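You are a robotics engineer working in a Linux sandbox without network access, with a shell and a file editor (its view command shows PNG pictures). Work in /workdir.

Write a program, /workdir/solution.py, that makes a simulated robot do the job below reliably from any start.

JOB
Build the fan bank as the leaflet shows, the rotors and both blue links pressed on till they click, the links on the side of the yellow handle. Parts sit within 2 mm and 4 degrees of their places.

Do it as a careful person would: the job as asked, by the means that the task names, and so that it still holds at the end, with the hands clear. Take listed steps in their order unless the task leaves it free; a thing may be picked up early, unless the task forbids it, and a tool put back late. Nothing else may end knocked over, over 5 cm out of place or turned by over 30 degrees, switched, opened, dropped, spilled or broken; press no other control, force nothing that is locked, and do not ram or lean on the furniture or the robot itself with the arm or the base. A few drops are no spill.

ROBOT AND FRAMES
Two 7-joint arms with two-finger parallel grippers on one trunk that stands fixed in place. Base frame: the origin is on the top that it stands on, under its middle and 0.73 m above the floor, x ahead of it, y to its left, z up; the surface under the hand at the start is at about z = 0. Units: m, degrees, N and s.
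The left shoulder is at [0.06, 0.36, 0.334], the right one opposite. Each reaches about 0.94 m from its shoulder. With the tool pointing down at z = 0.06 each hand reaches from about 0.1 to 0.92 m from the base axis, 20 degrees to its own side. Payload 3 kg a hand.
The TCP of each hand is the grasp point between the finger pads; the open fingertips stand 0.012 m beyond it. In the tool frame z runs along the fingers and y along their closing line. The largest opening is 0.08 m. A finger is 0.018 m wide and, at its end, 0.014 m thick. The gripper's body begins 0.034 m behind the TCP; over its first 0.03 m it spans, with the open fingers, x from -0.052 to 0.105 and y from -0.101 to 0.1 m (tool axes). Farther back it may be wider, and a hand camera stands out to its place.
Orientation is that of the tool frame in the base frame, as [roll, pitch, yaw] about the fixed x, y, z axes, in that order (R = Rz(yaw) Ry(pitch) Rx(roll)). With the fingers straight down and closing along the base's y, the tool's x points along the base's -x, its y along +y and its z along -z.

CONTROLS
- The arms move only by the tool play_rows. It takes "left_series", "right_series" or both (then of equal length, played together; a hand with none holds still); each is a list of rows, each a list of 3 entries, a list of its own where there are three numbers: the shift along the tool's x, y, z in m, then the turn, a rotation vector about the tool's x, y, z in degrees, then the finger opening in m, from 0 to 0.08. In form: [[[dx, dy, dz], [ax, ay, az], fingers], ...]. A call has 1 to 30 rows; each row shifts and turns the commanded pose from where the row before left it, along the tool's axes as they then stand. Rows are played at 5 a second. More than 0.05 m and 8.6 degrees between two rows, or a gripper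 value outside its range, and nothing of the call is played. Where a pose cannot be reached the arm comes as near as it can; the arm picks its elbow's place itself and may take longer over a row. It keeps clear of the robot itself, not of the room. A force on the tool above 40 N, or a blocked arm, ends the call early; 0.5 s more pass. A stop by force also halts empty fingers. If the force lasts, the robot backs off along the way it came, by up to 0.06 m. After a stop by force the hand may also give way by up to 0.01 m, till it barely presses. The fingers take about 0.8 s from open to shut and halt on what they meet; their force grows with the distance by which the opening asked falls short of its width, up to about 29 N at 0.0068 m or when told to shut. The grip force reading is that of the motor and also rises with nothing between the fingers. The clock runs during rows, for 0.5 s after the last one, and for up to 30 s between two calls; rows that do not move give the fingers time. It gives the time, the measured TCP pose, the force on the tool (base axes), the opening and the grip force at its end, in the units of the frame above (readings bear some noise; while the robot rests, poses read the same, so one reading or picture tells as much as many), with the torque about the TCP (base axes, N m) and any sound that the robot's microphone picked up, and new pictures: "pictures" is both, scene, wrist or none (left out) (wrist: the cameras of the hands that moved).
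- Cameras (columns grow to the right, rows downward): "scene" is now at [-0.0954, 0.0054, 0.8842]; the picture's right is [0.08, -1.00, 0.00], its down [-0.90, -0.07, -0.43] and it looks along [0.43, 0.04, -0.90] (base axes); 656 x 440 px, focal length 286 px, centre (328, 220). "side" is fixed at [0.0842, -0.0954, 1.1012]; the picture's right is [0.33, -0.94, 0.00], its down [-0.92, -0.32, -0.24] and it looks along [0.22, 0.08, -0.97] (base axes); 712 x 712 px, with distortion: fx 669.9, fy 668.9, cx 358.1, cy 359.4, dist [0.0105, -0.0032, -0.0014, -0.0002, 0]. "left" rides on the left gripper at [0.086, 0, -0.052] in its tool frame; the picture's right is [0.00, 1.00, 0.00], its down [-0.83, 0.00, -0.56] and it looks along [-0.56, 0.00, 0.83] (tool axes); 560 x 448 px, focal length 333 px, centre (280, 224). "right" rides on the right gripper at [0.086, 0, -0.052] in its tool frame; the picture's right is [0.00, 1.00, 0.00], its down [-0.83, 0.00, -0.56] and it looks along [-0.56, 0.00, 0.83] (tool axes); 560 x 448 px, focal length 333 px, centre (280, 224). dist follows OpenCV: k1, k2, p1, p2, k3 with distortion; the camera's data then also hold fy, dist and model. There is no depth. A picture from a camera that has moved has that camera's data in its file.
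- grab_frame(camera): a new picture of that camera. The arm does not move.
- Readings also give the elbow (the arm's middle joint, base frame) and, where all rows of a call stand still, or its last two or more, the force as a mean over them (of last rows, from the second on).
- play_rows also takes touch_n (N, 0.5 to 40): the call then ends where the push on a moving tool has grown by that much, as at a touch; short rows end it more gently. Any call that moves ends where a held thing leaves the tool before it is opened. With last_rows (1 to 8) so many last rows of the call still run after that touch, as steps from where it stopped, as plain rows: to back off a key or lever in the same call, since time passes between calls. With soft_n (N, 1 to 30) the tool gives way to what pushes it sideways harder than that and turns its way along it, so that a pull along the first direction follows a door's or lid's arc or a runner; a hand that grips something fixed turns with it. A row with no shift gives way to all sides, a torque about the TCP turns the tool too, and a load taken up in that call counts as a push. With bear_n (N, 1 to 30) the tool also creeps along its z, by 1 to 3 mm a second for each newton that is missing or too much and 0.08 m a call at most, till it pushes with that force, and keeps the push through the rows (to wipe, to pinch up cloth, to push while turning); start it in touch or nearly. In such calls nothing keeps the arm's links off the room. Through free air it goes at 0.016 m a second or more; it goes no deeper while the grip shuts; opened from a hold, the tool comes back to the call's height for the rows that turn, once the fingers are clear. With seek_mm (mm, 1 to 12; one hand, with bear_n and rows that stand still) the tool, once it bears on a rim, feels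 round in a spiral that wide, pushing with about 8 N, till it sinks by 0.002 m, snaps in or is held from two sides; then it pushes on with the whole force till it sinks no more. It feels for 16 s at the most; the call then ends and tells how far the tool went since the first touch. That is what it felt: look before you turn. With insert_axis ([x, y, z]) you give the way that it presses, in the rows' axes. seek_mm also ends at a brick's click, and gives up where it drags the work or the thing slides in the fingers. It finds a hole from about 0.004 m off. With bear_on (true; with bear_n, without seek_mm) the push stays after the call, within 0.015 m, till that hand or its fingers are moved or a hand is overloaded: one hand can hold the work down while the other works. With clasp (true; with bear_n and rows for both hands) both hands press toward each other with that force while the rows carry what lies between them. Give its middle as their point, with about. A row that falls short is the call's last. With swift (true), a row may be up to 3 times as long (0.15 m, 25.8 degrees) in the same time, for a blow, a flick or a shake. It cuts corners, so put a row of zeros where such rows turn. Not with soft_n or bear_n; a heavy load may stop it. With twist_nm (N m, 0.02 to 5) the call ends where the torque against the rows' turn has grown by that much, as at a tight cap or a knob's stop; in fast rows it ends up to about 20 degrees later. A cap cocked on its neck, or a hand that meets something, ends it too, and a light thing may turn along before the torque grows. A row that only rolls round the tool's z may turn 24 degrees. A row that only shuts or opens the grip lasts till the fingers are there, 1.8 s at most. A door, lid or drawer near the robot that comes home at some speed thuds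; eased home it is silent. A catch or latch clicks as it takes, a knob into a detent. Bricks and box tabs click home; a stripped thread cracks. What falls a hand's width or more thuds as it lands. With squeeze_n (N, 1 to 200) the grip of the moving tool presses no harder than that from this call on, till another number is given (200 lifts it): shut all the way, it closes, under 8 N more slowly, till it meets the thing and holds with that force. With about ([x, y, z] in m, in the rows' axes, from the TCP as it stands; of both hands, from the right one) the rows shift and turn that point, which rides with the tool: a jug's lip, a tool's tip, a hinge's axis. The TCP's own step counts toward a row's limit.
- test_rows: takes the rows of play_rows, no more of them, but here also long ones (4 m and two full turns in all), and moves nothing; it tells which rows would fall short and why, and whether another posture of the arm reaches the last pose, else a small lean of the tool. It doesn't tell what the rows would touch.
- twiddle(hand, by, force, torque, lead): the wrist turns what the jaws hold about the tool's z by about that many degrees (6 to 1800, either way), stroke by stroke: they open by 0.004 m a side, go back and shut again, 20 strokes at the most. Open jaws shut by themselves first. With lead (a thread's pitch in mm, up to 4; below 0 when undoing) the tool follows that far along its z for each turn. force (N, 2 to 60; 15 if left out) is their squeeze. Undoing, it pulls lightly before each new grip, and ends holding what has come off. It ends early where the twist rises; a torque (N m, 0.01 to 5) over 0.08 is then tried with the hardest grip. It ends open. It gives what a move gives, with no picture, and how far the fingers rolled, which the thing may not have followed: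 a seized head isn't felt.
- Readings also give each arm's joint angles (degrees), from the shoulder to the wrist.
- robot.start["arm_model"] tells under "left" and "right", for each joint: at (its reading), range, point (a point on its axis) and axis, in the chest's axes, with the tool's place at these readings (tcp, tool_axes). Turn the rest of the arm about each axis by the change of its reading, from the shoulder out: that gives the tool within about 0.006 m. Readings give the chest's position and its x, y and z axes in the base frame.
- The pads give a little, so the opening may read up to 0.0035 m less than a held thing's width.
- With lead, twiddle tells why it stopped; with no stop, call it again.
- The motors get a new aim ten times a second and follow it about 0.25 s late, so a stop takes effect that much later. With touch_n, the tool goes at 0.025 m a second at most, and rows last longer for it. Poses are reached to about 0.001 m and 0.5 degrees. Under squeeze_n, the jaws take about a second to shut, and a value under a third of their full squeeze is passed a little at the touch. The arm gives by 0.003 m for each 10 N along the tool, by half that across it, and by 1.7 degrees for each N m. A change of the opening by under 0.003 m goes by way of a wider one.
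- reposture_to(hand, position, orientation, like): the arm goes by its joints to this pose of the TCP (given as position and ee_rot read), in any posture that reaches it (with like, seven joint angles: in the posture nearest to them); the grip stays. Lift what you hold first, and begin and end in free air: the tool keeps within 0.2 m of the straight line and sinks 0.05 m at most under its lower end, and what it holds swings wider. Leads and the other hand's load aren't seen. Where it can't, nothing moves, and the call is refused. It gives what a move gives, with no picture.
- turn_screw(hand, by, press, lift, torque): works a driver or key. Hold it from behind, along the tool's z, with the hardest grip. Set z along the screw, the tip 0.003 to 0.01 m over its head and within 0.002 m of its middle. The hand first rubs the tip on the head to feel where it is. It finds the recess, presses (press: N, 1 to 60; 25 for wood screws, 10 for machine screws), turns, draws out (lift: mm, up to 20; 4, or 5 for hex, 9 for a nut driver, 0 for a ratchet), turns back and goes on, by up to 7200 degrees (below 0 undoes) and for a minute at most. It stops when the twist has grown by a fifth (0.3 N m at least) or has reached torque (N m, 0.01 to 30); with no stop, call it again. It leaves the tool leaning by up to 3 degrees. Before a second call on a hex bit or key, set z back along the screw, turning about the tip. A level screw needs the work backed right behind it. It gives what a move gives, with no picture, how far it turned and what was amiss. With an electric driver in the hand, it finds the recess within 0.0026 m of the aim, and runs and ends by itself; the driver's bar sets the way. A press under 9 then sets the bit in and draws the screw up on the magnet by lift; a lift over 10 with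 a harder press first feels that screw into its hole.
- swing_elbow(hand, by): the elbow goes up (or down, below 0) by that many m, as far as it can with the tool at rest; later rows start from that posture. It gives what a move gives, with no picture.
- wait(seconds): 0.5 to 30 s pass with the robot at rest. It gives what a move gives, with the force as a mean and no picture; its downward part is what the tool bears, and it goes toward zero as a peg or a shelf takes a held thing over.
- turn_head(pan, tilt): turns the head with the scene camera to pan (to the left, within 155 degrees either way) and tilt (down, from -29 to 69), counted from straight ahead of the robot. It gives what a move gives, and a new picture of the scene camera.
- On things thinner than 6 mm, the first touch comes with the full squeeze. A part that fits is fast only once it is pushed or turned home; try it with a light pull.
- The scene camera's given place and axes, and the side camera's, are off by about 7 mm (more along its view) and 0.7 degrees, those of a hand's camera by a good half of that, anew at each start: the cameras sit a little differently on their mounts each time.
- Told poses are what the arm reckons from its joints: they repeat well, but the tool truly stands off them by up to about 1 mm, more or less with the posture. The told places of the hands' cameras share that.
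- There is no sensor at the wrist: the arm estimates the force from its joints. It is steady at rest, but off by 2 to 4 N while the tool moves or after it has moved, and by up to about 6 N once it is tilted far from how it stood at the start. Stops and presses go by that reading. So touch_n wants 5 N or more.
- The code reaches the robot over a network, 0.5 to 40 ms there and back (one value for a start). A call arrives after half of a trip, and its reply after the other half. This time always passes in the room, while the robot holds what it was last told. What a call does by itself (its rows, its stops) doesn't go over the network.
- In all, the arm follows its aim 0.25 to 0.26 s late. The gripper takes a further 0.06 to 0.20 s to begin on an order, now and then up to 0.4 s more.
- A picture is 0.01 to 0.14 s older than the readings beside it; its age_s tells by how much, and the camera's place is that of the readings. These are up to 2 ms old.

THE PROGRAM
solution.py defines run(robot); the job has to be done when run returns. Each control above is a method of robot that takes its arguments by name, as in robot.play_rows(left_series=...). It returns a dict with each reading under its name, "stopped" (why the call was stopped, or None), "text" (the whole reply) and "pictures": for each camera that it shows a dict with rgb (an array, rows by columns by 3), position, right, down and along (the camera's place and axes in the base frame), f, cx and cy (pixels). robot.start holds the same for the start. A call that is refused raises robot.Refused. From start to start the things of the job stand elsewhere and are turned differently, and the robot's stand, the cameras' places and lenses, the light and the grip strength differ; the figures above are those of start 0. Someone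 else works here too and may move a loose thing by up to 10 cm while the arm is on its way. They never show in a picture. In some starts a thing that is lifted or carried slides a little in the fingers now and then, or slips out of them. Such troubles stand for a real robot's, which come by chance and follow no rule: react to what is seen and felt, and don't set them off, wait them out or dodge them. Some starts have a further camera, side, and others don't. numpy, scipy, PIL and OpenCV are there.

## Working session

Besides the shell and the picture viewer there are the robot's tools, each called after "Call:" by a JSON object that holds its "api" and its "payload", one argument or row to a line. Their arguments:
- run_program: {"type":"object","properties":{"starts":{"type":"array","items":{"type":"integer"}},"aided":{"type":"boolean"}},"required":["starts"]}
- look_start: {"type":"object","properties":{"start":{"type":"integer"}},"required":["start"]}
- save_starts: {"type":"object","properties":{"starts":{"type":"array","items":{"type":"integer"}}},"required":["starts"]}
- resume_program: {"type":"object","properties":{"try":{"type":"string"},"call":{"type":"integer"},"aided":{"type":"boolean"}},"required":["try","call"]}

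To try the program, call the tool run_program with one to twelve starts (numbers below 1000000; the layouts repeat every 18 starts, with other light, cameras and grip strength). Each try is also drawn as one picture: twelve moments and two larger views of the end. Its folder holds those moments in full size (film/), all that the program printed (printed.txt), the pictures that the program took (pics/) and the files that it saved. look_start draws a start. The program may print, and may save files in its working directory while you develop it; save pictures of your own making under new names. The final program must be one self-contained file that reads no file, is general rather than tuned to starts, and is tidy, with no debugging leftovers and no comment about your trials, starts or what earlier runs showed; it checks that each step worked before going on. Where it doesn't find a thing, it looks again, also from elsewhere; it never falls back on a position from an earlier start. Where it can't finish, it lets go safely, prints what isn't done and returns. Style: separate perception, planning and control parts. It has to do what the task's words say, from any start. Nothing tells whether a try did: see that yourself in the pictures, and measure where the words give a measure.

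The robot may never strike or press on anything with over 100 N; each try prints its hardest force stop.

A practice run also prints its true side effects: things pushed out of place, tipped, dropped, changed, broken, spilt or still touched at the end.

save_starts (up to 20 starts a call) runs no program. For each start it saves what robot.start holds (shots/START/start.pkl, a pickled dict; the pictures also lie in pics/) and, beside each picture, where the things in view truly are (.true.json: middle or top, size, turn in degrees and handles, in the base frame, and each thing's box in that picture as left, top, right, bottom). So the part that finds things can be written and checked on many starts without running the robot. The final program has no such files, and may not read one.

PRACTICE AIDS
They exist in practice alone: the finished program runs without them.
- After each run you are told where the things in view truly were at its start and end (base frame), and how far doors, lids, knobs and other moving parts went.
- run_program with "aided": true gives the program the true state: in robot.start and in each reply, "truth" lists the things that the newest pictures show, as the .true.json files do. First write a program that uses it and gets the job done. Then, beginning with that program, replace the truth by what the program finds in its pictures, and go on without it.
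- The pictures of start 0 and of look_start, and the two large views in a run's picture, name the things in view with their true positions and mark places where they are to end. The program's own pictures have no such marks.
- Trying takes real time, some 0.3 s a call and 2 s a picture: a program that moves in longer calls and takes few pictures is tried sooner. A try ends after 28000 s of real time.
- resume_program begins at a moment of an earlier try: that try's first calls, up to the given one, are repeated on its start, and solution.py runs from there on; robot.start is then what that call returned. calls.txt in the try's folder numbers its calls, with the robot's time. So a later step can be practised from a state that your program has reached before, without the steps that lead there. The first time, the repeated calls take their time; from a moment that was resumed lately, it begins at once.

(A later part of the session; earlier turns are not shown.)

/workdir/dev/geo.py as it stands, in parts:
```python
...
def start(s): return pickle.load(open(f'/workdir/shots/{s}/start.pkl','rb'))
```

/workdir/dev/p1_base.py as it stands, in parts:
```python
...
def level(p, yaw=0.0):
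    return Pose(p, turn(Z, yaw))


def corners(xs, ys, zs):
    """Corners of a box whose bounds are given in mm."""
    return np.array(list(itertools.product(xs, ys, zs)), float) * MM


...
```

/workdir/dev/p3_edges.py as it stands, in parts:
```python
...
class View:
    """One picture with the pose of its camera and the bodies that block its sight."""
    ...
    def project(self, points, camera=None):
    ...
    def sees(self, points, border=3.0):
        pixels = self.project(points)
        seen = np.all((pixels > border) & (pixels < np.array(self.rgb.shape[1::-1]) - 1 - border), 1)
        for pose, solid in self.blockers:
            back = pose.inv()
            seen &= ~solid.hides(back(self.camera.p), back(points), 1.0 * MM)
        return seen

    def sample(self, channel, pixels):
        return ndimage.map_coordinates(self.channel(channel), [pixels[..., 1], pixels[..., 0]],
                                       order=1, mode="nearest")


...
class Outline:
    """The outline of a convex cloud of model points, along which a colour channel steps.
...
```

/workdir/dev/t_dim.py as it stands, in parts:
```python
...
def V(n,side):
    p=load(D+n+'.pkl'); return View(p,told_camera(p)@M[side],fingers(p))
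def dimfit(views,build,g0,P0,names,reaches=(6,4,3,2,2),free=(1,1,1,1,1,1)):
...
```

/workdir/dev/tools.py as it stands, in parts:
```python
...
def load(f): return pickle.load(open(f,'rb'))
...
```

View /workdir/v/a.png

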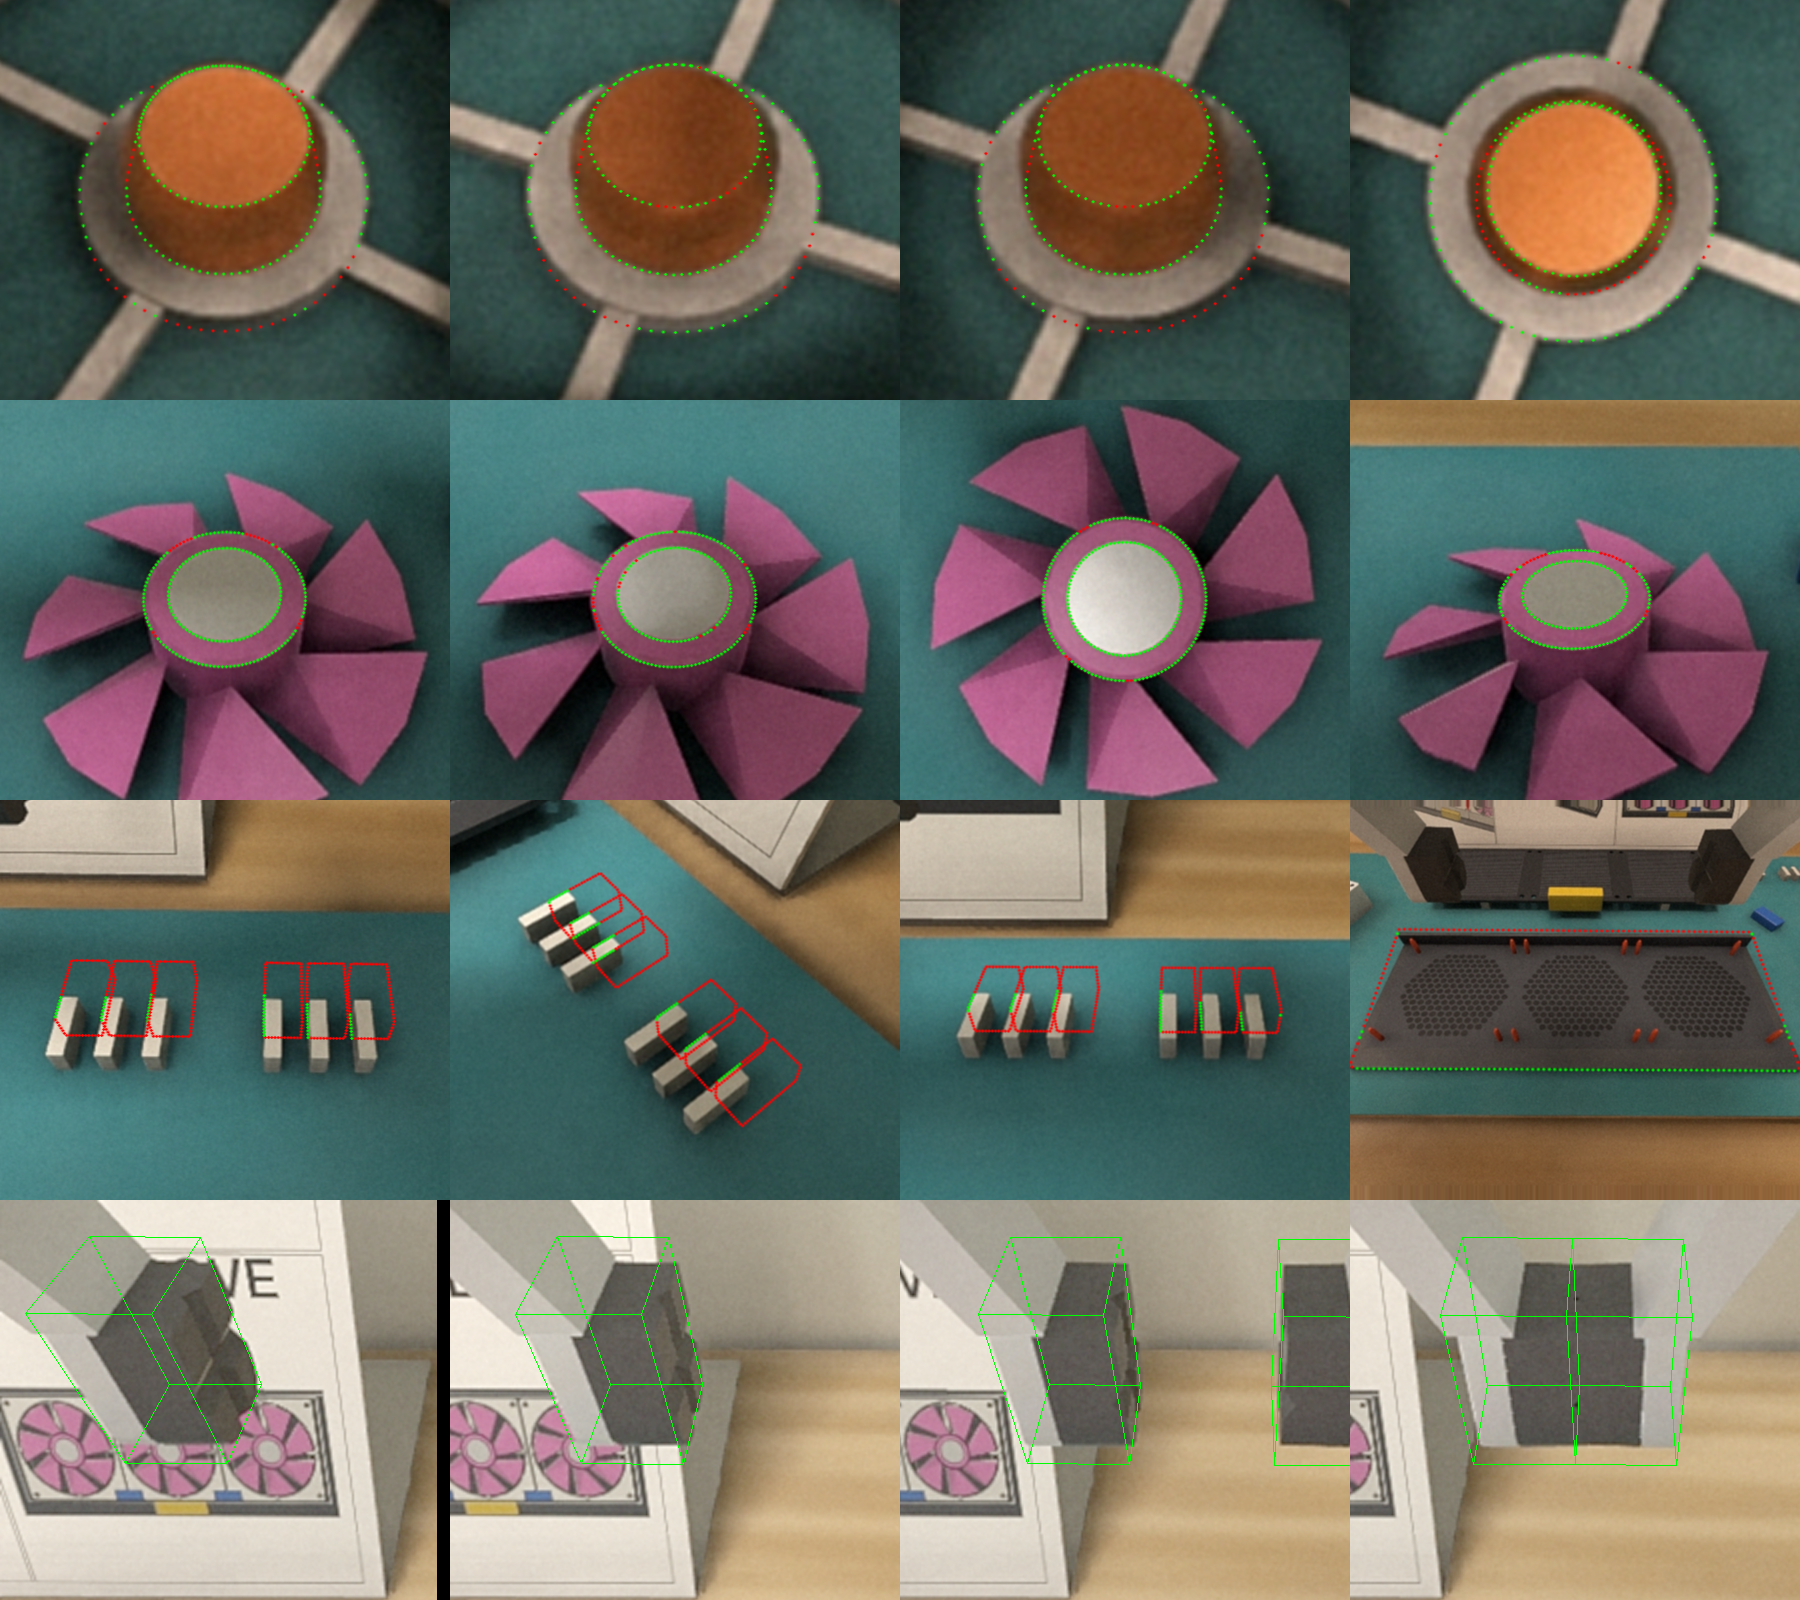

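```bash
cd /workdir; cat > dev/t_dim3.py <<'EOF'
__name__='x'
exec(open('/workdir/dev/t_dim.py').read())
vs=[V('r%d'%i,'R') for i in range(4)]+[V('l2','R'),V('l3','R')]
C=np.array([0.40511,-0.35016,0.0144])
# colour carving: height of the pink solid in polar cells, folded by the 7-fold symmetry
rs=np.arange(16,44,2.); an=np.arange(0,360/7,360/7/16); zs=np.arange(0,22,0.5)
R_,A_,Z_=np.meshgrid(rs,an,zs,indexing='ij')
occ=np.ones(R_.shape,bool); votes=np.zeros(R_.shape)
for v in vs:
    for k in range(7):
        a=np.radians(A_+k*360/7); P=(np.stack([R_*np.cos(a),R_*np.sin(a),Z_],-1)*MM+C).reshape(-1,3)
        seen=v.sees(P); px=v.project(P); pk=v.sample('pink',px); gr=v.sample('green',px)
        votes+=(seen&(gr>8)).reshape(R_.shape)
occ=votes<1
print('     ',an.round())
for i,r in enumerate(rs): print(r,'top',np.array([zs[o].max() if o.any() else -1 for o in occ[i]]))
for i,r in enumerate(rs[::3]): print(r,'bot',np.array([zs[o].min() if o.any() else -1 for o in occ[i*3]]))
def rack(g):
    l,t,p,q,h=g
    return [Outline('rib',corners((-l/2,l/2),(s*q/2+k*p-t/2,s*q/2+k*p+t/2),(0,h)),'green',-1,spacing=2) for s in(-1,1) for k in(-1,0,1)]
o,P=dimfit([V('k%d'%i,'R') for i in range(3)],rack,[16,3.5,11,50,9],level([0.465,-0.235,0.014],0),'l t p q h',free=(1,1,0,0,0,1))
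def car(g):
    x0,x1,L,lx=g
    return [Outline('plate',np.vstack([corners((x0,x1),(-L/2,L/2),(-5,0)),corners((lx,x1),(-L/2,L/2),(15,))]),'green',-1)]
EOF
python3 dev/t_dim3.py
```

```text
[-4.74  3.09  4.28] rpy [-0.02 -0.12 -0.3 ]
      [ 0.  3.  6. 10. 13. 16. 19. 22. 26. 29. 32. 35. 39. 42. 45. 48.]
16.0 top [20.  19.5 19.5 19.5 19.5 19.5 19.5 19.5 20.5 20.5 20.5 20.  20.  19.5 19.5 19.5]
18.0 top [12.5 14.5 15.  15.5  8.  12.5 14.5 15.  15.5 12.  12.5 13.5 14.5 14.  13.5 11. ]
20.0 top [ 1.5  3.   4.   5.5  6.5  7.5  8.5  9.5 10.5 11.5 12.5 12.  12.  -1.  -1.  -1. ]
22.0 top [-1.   2.   3.5  4.5  5.5  7.   8.   9.  10.5 10.5 10.5 11.  11.5 12.  -1.  -1. ]
24.0 top [-1.  -1.   2.5  4.   5.   6.5  7.5  9.   9.5 10.  10.5 11.  11.5 12.  11.5 -1. ]
26.0 top [-1.  -1.   1.   3.   4.5  6.   7.   8.5  9.   9.5 10.  10.5 11.  11.5 12.5 -1. ]
28.0 top [-1.  -1.  -1.   2.5  4.   5.5  7.   8.   8.   9.   9.5 10.  10.5 11.5 12.  -1. ]
30.0 top [-1.  -1.  -1.   1.5  3.5  5.   6.5  7.   8.   8.5  9.  10.  10.5 11.  12.  11.5]
32.0 top [-1.  -1.  -1.  -1.   3.   4.5  6.   6.5  7.5  8.   8.5  9.5 10.  11.  11.5 12. ]
34.0 top [-1.  -1.  -1.  -1.   2.5  4.5  5.5  6.   7.   7.5  8.5  9.  10.  10.5 11.5 12. ]
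36.0 top [10.5 -1.  -1.  -1.   2.   4.   5.   5.5  6.5  7.   8.   8.5  9.5 10.5 11.  12. ]
38.0 top [11.5 -1.  -1.  -1.   1.5  3.5  4.5  5.   6.   6.5  7.5  8.5  9.  10.  10.5 11.5]
40.0 top [11.5 -1.  -1.  -1.  -1.   3.   3.5  4.   5.   6.   7.   7.5  8.5  9.  10.  10.5]
42.0 top [-1 -1 -1 -1 -1 -1 -1 -1 -1 -1 -1 -1 -1 -1 -1 -1]
16.0 bot [0. 0. 0. 0. 0. 0. 0. 0. 0. 0. 0. 0. 0. 0. 0. 0.]
22.0 bot [-1.   0.   0.   0.   0.   0.   0.   0.5  1.   2.   3.   4.   5.   7.  -1.  -1. ]
28.0 bot [-1.  -1.  -1.   0.5  0.   0.   0.   0.   0.   0.5  1.5  2.5  3.5  4.5  7.  -1. ]
34.0 bot [-1.  -1.  -1.  -1.   0.   0.   0.   0.   0.   0.   1.5  2.5  5.   6.   7.5  8.5]
40.0 bot [10.5 -1.  -1.  -1.  -1.   0.5  1.   1.5  2.5  3.   4.   5.   5.5  7.   8.   9. ]
med 0.24 [ 464.79 -235.16   14.  ] rpy [0.   0.   0.01] {'l': 15.89, 't': 4.17, 'p': 11.04, 'q': 50.28, 'h': 8.37}
```

```bash
cd /workdir
cat > dev/t_col.py <<'EOF'
import sys; sys.path.insert(0,'/workdir/dev')
for f in ('p1_base','p3_edges','tools'): exec(open(f'/workdir/dev/{f}.py').read())
def truth(s):
    th={}
    for f in glob.glob(f'/workdir/shots/{s}/pics/*.true.json'):
        for t in json.load(open(f))['things']: th[(t['name'],tuple(t['centre']))]=t
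    return list(th.values())
if __name__=='__main__':
  for cam in ('scene','side'):
    rows={}
    for s in range(18):
        v=View(load(f'/workdir/shots/{s}/start.pkl')['pictures'][cam]); im=v.rgb.astype(np.float32); T=truth(s)
        B=np.array([t for t in T if 'board' in t['name']][0]['centre'])
        def pick(p,score,r=0.02,n=3):
            c=v.project(np.array(p)); k=int(r*v.focal[0]/np.linalg.norm(v.camera.p-p))+1
            w=im[int(c[1])-k:int(c[1])+k+1,int(c[0])-k:int(c[0])+k+1].reshape(-1,3)
            if score is None: return np.median(w,0)
            return w[np.argsort(-w@np.array(score))[:n]].mean(0)
        def add(k,c): rows.setdefault(k,[]).append(c)
        add('teal',pick(B+[0.0,-0.25,0],None)); add('wood',pick(B+[-0.19,0.05,0],None,0.01)); add('woodR',pick(B+[0.2,-0.5,0],None,0.01))
        add('carrier',pick(B+[-0.06,0,0],None)); add('paper',pick(B+[0.178,0,0.01],(1,1,1),0.015))
        for t in T:
            p=np.array(t['centre'])
            if 'link' in t['name']: add('link',pick(p,(0,-1,1),0.03))
            if 'housing' in t['name']: add('hub',pick(p,(1,-1,0),0.025,8)); add('white',pick(p,(0,0,1),0.06,30))
            if 'rotor' in t['name'] and p[0]>0.3: add('pink',pick(p,(.5,-1,.5),0.04,100))
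            if 'filter' in t['name']: add('handle',pick(p,(0,1,-1),0.07,10))
    for k,c in rows.items():
        c=np.array(c,np.float32); h=cv2.cvtColor(c[None]/255,cv2.COLOR_RGB2HSV)[0]
        print(cam,k.ljust(8),'H',np.percentile(h[:,0],[0,10,50,90,100]).round(),'S',np.percentile(h[:,1],[0,10,50,90,100]).round(2),'V',np.percentile(h[:,2],[0,10,50,90,100]).round(2))
EOF
python3 dev/t_col.py
```

```text
scene teal     H [170. 174. 180. 186. 190.] S [0.39 0.41 0.45 0.51 0.51] V [0.35 0.39 0.45 0.52 0.54]
scene wood     H [31. 32. 34. 36. 37.] S [0.34 0.36 0.4  0.47 0.48] V [0.55 0.57 0.65 0.75 0.83]
scene woodR    H [30. 33. 35. 38. 39.] S [0.46 0.48 0.52 0.58 0.61] V [0.32 0.33 0.44 0.49 0.57]
scene carrier  H [  0.  29.  54. 246. 300.] S [0.   0.02 0.06 0.13 0.15] V [0.2  0.21 0.24 0.28 0.3 ]
scene paper    H [31. 35. 41. 50. 56.] S [0.05 0.06 0.13 0.19 0.23] V [0.58 0.61 0.72 0.81 0.82]
scene handle   H [43. 44. 46. 48. 51.] S [0.63 0.64 0.67 0.69 0.71] V [0.71 0.72 0.82 0.97 0.99]
scene hub      H [22. 23. 24. 26. 27.] S [0.62 0.63 0.67 0.7  0.72] V [0.45 0.52 0.65 0.84 0.95]
scene white    H [  0.  41.  57. 115. 183.] S [0.   0.02 0.05 0.12 0.15] V [0.74 0.8  0.91 1.   1.  ]
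scene pink     H [317. 321. 329. 337. 339.] S [0.43 0.45 0.46 0.48 0.51] V [0.46 0.47 0.56 0.66 0.73]
scene link     H [215. 216. 218. 222. 274.] S [0.01 0.36 0.59 0.66 0.69] V [0.28 0.41 0.52 0.68 1.  ]
side teal     H [170. 173. 179. 188. 189.] S [0.39 0.42 0.44 0.5  0.53] V [0.36 0.37 0.41 0.49 0.5 ]
side wood     H [32. 32. 34. 38. 39.] S [0.33 0.36 0.41 0.46 0.51] V [0.5  0.55 0.63 0.7  0.75]
side woodR    H [nan nan nan nan nan] S [nan nan nan nan nan] V [nan nan nan nan nan]
side carrier  H [ 20.  35.  41. 205. 220.] S [0.02 0.03 0.07 0.14 0.17] V [0.2  0.21 0.25 0.29 0.3 ]
side paper    H [ 34.  35.  40.  71. 134.] S [0.05 0.07 0.14 0.2  0.23] V [0.51 0.56 0.65 0.73 0.79]
side handle   H [43. 44. 45. 49. 51.] S [0.65 0.67 0.72 0.76 0.76] V [0.61 0.69 0.82 0.88 0.93]
side hub      H [ 23.  23.  24.  26. 355.] S [0.08 0.66 0.69 0.73 0.77] V [0.15 0.55 0.7  0.87 0.96]
side white    H [ 33.  38.  55. 162. 262.] S [0.01 0.04 0.07 0.13 0.18] V [0.63 0.71 0.83 0.91 0.97]
side pink     H [313. 320. 330. 336. 338.] S [0.43 0.45 0.48 0.5  0.5 ] V [0.48 0.56 0.66 0.76 0.8 ]
side link     H [216. 217. 219. 222. 227.] S [0.2  0.44 0.6  0.67 0.73] V [0.32 0.44 0.53 0.66 0.74]
numpy/_core/fromnumeric.py:3860: RuntimeWarning: Mean of empty slice.
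  return _methods._mean(a, axis=axis, dtype=dtype,
numpy/_core/_methods.py:136: RuntimeWarning: invalid value encountered in divide
  ret = um.true_divide(
```

```bash
cd /workdir && ls && ls dev v runs
```

```text
dev
pics
runs
shots
solution.py
start0
v
dev:
base.py
e1.py
e2.py
e3.py
geo.py
kin.py
mont.py
mount0.pkl
p1_base.py
p3_edges.py
t_cal.py
t_col.py
t_dim.py
t_dim2.py
t_dim3.py
t_kin.py
tools.py

runs:
002_start0
003_start0
004_start0

v:
a.png
b.png
c.png
d.png
scenes0.png
scenes1.png
```

```bash
cd /workdir && cat dev/p1_base.py dev/p3_edges.py
```

```text
import itertools

import cv2
import numpy as np
from scipy import ndimage
from scipy.optimize import least_squares
from scipy.spatial import ConvexHull
from scipy.spatial.transform import Rotation

MM = 0.001
X, Y, Z = np.eye(3)


# ======================================================================================
# Geometry
# ======================================================================================

def unit(v):
    v = np.asarray(v, float)
    return v / np.maximum(np.linalg.norm(v, axis=-1, keepdims=True), 1e-12)


def dot(a, b):
    return np.sum(a * b, -1)


def apply(R, v):
    return np.einsum("...ij,...j->...i", R, v)


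def spin(axis, angle):
    """Rotation matrices about a unit axis, for one angle or an array of angles in radians."""
    x, y, z = axis
    K = np.array([[0, -z, y], [z, 0, -x], [-y, x, 0]])
    a = np.asarray(angle, float)[..., None, None]
    return np.eye(3) + np.sin(a) * K + (1 - np.cos(a)) * (K @ K)


def turn(axis, degrees):
    return spin(axis, np.radians(degrees))


def wrap(degrees, period=360.0):
    return (degrees + period / 2) % period - period / 2


def heading(v):
    return np.degrees(np.arctan2(v[1], v[0]))


def angle_between(u, v):
    return np.degrees(np.arccos(np.clip(unit(u) @ unit(v), -1, 1)))


def shortest_turn(u, v):
    """The smallest rotation that takes direction u to direction v."""
    return turn(unit(np.cross(u, v)), angle_between(u, v))


class Pose:
    """A rigid placement: position p and rotation matrix R."""

    def __init__(self, p=(0, 0, 0), R=None):
        self.p = np.array(p, float)
        self.R = np.eye(3) if R is None else np.array(R, float)

    def __matmul__(self, other):
        return Pose(self.p + self.R @ other.p, self.R @ other.R)

    def __call__(self, points):
        return np.asarray(points, float) @ self.R.T + self.p

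    def inv(self):
        return Pose(-self.R.T @ self.p, self.R.T)

    def shifted(self, by):
        return Pose(self.p + by, self.R)

    def raised(self, by):
        return self.shifted(by * Z)

    def nudged(self, step):
        """Shifted by step[:3] and turned about its own origin by the rotation vector step[3:]."""
        return Pose(self.p + step[:3], Rotation.from_rotvec(step[3:]).as_matrix() @ self.R)

    def step_to(self, other):
        return np.r_[other.p - self.p, Rotation.from_matrix(other.R @ self.R.T).as_rotvec()]

    def gap_to(self, other):
        """Distance in m and angle in degrees to another pose."""
        step = self.step_to(other)
        return np.linalg.norm(step[:3]), np.degrees(np.linalg.norm(step[3:]))

    @property
    def yaw(self):
        return heading(self.R[:, 0])

    @property
    def tilt(self):
        return angle_between(self.R[:, 2], Z)


def level(p, yaw=0.0):
    return Pose(p, turn(Z, yaw))


def corners(xs, ys, zs):
    """Corners of a box whose bounds are given in mm."""
    return np.array(list(itertools.product(xs, ys, zs)), float) * MM


def circle(radius, z, at=(0, 0), n=24):
    """Points of a level circle whose measures are given in mm."""
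    a = np.arange(n) * 2 * np.pi / n
    return np.c_[at[0] + radius * np.cos(a), at[1] + radius * np.sin(a), np.full(n, z)] * MM


def lathe(profile, at=(0, 0), n=24):
    """Vertices of an upright solid of revolution; the profile lists (radius, z) in mm."""
    return np.vstack([circle(radius, z, at, n) for radius, z in profile])


class Solid:
    """A convex body, kept as its bounding planes."""

    def __init__(self, vertices):
        self.vertices = np.asarray(vertices, float)
        planes = np.unique(ConvexHull(self.vertices).equations.round(7), axis=0)
        self.normals, self.offsets = planes[:, :3], planes[:, 3]

    def distance(self, points):
        """A lower bound of each point's distance, below zero inside."""
        return (points @ self.normals.T + self.offsets).max(-1)

    def hides(self, eye, points, margin):
        """Whether the sight line from the eye to each point passes through the body, grown by the margin."""
        start = self.normals @ eye + self.offsets - margin
        rate = (points - eye) @ self.normals.T
        t = -start / np.where(np.abs(rate) < 1e-12, 1e-12, rate)
        enter = np.where(rate < 0, t, -np.inf).max(1)
        leave = np.where(rate >= 0, t, np.inf).min(1)
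        return (enter < leave) & (enter < 1) & (leave > 0)
# ======================================================================================
# Perception: pictures, and fitting the edges of a model to them
# ======================================================================================

CHANNELS = {
    "light": (0.33, 0.34, 0.33),
    "red": (1.0, -0.7, -0.3),
    "blue": (0.0, -1.0, 1.0),
    "yellow": (0.5, 0.5, -1.0),
    "pink": (0.5, -1.0, 0.5),
    "green": (-1.0, 1.0, 0.0),
}


class View:
    """One picture with the pose of its camera and the bodies that block its sight."""

    def __init__(self, picture, camera=None, blockers=()):
        self.rgb = np.asarray(picture["rgb"])
        self.told = told_camera(picture)
        self.camera = camera or self.told
        self.focal = np.array([picture["f"], picture.get("fy", picture["f"])], float)
        self.centre = np.array([picture["cx"], picture["cy"]], float) - 0.5
        self.dist = np.array(picture.get("dist", np.zeros(5)), float)
        self.blockers = list(blockers)
        self._channels = {}

    def channel(self, name):
        if name not in self._channels:
            mixed = self.rgb.astype(np.float32) @ np.float32(CHANNELS[name])
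            self._channels[name] = cv2.GaussianBlur(mixed, (0, 0), 0.7)
        return self._channels[name]

    def project(self, points, camera=None):
        local = (camera or self.camera).inv()(points)
        depth = np.maximum(local[..., 2], 1e-3)
        x, y = local[..., 0] / depth, local[..., 1] / depth
        if self.dist.any():
            k1, k2, p1, p2, k3 = self.dist
            r2 = np.minimum(x * x + y * y, 2.0)
            gain = 1 + r2 * (k1 + r2 * (k2 + r2 * k3))
            x, y = (x * gain + 2 * p1 * x * y + p2 * (r2 + 2 * x * x),
                    y * gain + 2 * p2 * x * y + p1 * (r2 + 2 * y * y))
        return np.stack([x, y], -1) * self.focal + self.centre

    def rays(self, pixels):
        K = np.array([[self.focal[0], 0, self.centre[0]], [0, self.focal[1], self.centre[1]], [0, 0, 1]])
        flat = cv2.undistortPoints(np.asarray(pixels, float).reshape(-1, 1, 2), K, self.dist)[:, 0]
        return unit(np.c_[flat, np.ones(len(flat))] @ self.camera.R.T)

    def on_plane(self, pixels, z):
        rays = self.rays(pixels)
        return self.camera.p + rays * ((z - self.camera.p[2]) / np.minimum(rays[:, 2:], -1e-3))

    def sees(self, points, border=3.0):
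        pixels = self.project(points)
        seen = np.all((pixels > border) & (pixels < np.array(self.rgb.shape[1::-1]) - 1 - border), 1)
        for pose, solid in self.blockers:
            back = pose.inv()
            seen &= ~solid.hides(back(self.camera.p), back(points), 1.0 * MM)
        return seen

    def sample(self, channel, pixels):
        return ndimage.map_coordinates(self.channel(channel), [pixels[..., 1], pixels[..., 0]],
                                       order=1, mode="nearest")


def told_camera(picture):
    axes = np.stack([picture["right"], picture["down"], picture["along"]], 1)
    return Pose(picture["position"], Rotation.from_matrix(axes).as_matrix())


class Outline:
    """The outline of a convex cloud of model points, along which a colour channel steps.

    sign is 1 where the channel is higher inside, -1 where it is lower and 0 where either may hold.
    keep picks the stretches that can be trusted; behind lists solids of the same part that may hide it.
    """

    def __init__(self, name, vertices, channel, sign, keep=None, behind=(), spacing=3.0):
        self.name, self.vertices, self.channel, self.sign = name, vertices, channel, sign
        self.keep, self.behind, self.spacing = keep, behind, spacing

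    def trace(self, view, pose):
        """Visible points of the outline, in the part's frame, with their outward normals in the picture."""
        world = pose(self.vertices)
        if view.camera.inv()(world)[:, 2].min() < 0.005:
            return np.zeros((0, 3)), np.zeros((0, 2))
        pixels = view.project(world)
        ring = cv2.convexHull(pixels.astype(np.float32), returnPoints=False)[:, 0]
        after = np.roll(ring, -1)
        sides = pixels[after] - pixels[ring]
        ends = np.r_[0, np.cumsum(np.linalg.norm(sides, axis=1))]
        count = int(np.clip(ends[-1] / self.spacing, 12, 200))
        at = (np.arange(count) + 0.5) * ends[-1] / count
        k = np.clip(np.searchsorted(ends, at) - 1, 0, len(ring) - 1)
        share = ((at - ends[k]) / np.maximum(ends[k + 1] - ends[k], 1e-9))[:, None]
        points = self.vertices[ring[k]] * (1 - share) + self.vertices[after[k]] * share
        normals = unit(sides[k][:, ::-1] * [1, -1])
        eye = pose.inv()(view.camera.p)
        seen = view.sees(pose(points))
        for solid in self.behind:
            seen &= ~solid.hides(eye, points, 0.5 * MM)
        if self.keep:
            seen &= self.keep(points, eye)
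        return points[seen], normals[seen]


def find_steps(view, outline, pixels, normals, reach):
    """Offset along each normal to the outline's colour step within reach, and how steep that step is."""
    offsets = np.arange(-reach - 1.5, reach + 1.51, 0.5)
    lines = pixels[:, None] + normals[:, None] * offsets[:, None]
    across = normals[:, None, ::-1] * [1, -1]
    profile = sum(view.sample(outline.channel, lines + side * across) for side in (-0.7, 0, 0.7)) / 3
    slope = (profile[:, :-4] - profile[:, 4:]) / 2
    slope = slope * outline.sign if outline.sign else np.abs(slope)
    offsets = offsets[2:-2]
    inner = slope[:, 1:-1]
    peaks = np.where((inner >= slope[:, :-2]) & (inner >= slope[:, 2:]), inner, 0)
    best = (np.sqrt(np.maximum(peaks, 0)) / (1 + (offsets[1:-1] / reach) ** 2)).argmax(1)
    rows = np.arange(len(best))
    a, b, c = (slope[rows, best + i] for i in range(3))
    fine = np.clip(0.5 * (a - c) / np.minimum(a - 2 * b + c, -1e-6), -0.5, 0.5)
    return offsets[best + 1] + 0.5 * fine, peaks[rows, best]


class Matches:
    """Points of a model's outlines, each with the place in a picture where its edge was found."""

    def __init__(self, view, outlines, pose, reach):
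        self.view = view
        parts = [(np.zeros((0, 3)), np.zeros((0, 2)), np.zeros((0, 2)), np.zeros(0), np.zeros(0, "U8"))]
        for outline in outlines:
            points, normals = outline.trace(view, pose)
            if len(points):
                pixels = view.project(pose(points))
                offset, steepness = find_steps(view, outline, pixels, normals, reach)
                parts.append((points, normals, pixels + normals * offset[:, None],
                              np.clip((steepness - 1.5) / 4.0, 0, 1), np.full(len(points), outline.name)))
        self.points, self.normals, self.found, self.weights, self.names = map(np.concatenate, zip(*parts))

    def misses(self, pose, camera=None):
        return dot(self.view.project(pose(self.points), camera) - self.found, self.normals)

    def hits(self, pose, name=None):
        """For each point, or each one of the named outlines, whether its edge lies where the pose says."""
        hit = (np.abs(self.misses(pose)) < 1.0) & (self.weights > 0.1)
        return hit if name is None else hit[self.names == name]


class Fit:
    """A part's pose as fitted to a picture, with the evidence for it."""

    def __init__(self, pose, matches):
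        self.pose, self.matches = pose, matches

    def share(self, name=None, least=8):
        hits = self.matches.hits(self.pose, name)
        return hits.sum() / max(len(hits), least)


def spread(shift, height, tilt, yaw):
    """How far a guess may be off: sideways and up in mm, in tilt and yaw in degrees."""
    return np.r_[np.array([shift, shift, height]) * MM, np.radians([tilt, tilt, yaw])]


def fit_model(view, outlines, guess, doubt, reaches=(8, 5, 3, 2, 2), start=None):
    """Pull a model's outlines onto the picture's edges; doubt tells how firmly the guess holds each freedom."""
    pose = start or guess
    prior = np.diag(1 / np.asarray(doubt) ** 2)
    for reach in reaches:
        matches = Matches(view, outlines, pose, reach)
        if len(matches.points) < 6:
            break
        base = matches.misses(pose)
        J = np.stack([(matches.misses(pose.nudged(1e-5 * e)) - base) / 1e-5 for e in np.eye(6)], 1)
        drift, step = guess.step_to(pose), np.zeros(6)
        for cut in np.array([1.5, 1.0, 0.7, 0.6]) * reach:
            trust = matches.weights * np.maximum(1 - ((base + J @ step) / cut) ** 2, 0) ** 2
            step = -np.linalg.solve(J.T @ (J * trust[:, None]) + prior, J.T @ (trust * base) + prior @ drift)
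        pose = pose.nudged(step)
    return Fit(pose, Matches(view, outlines, pose, 2))
```

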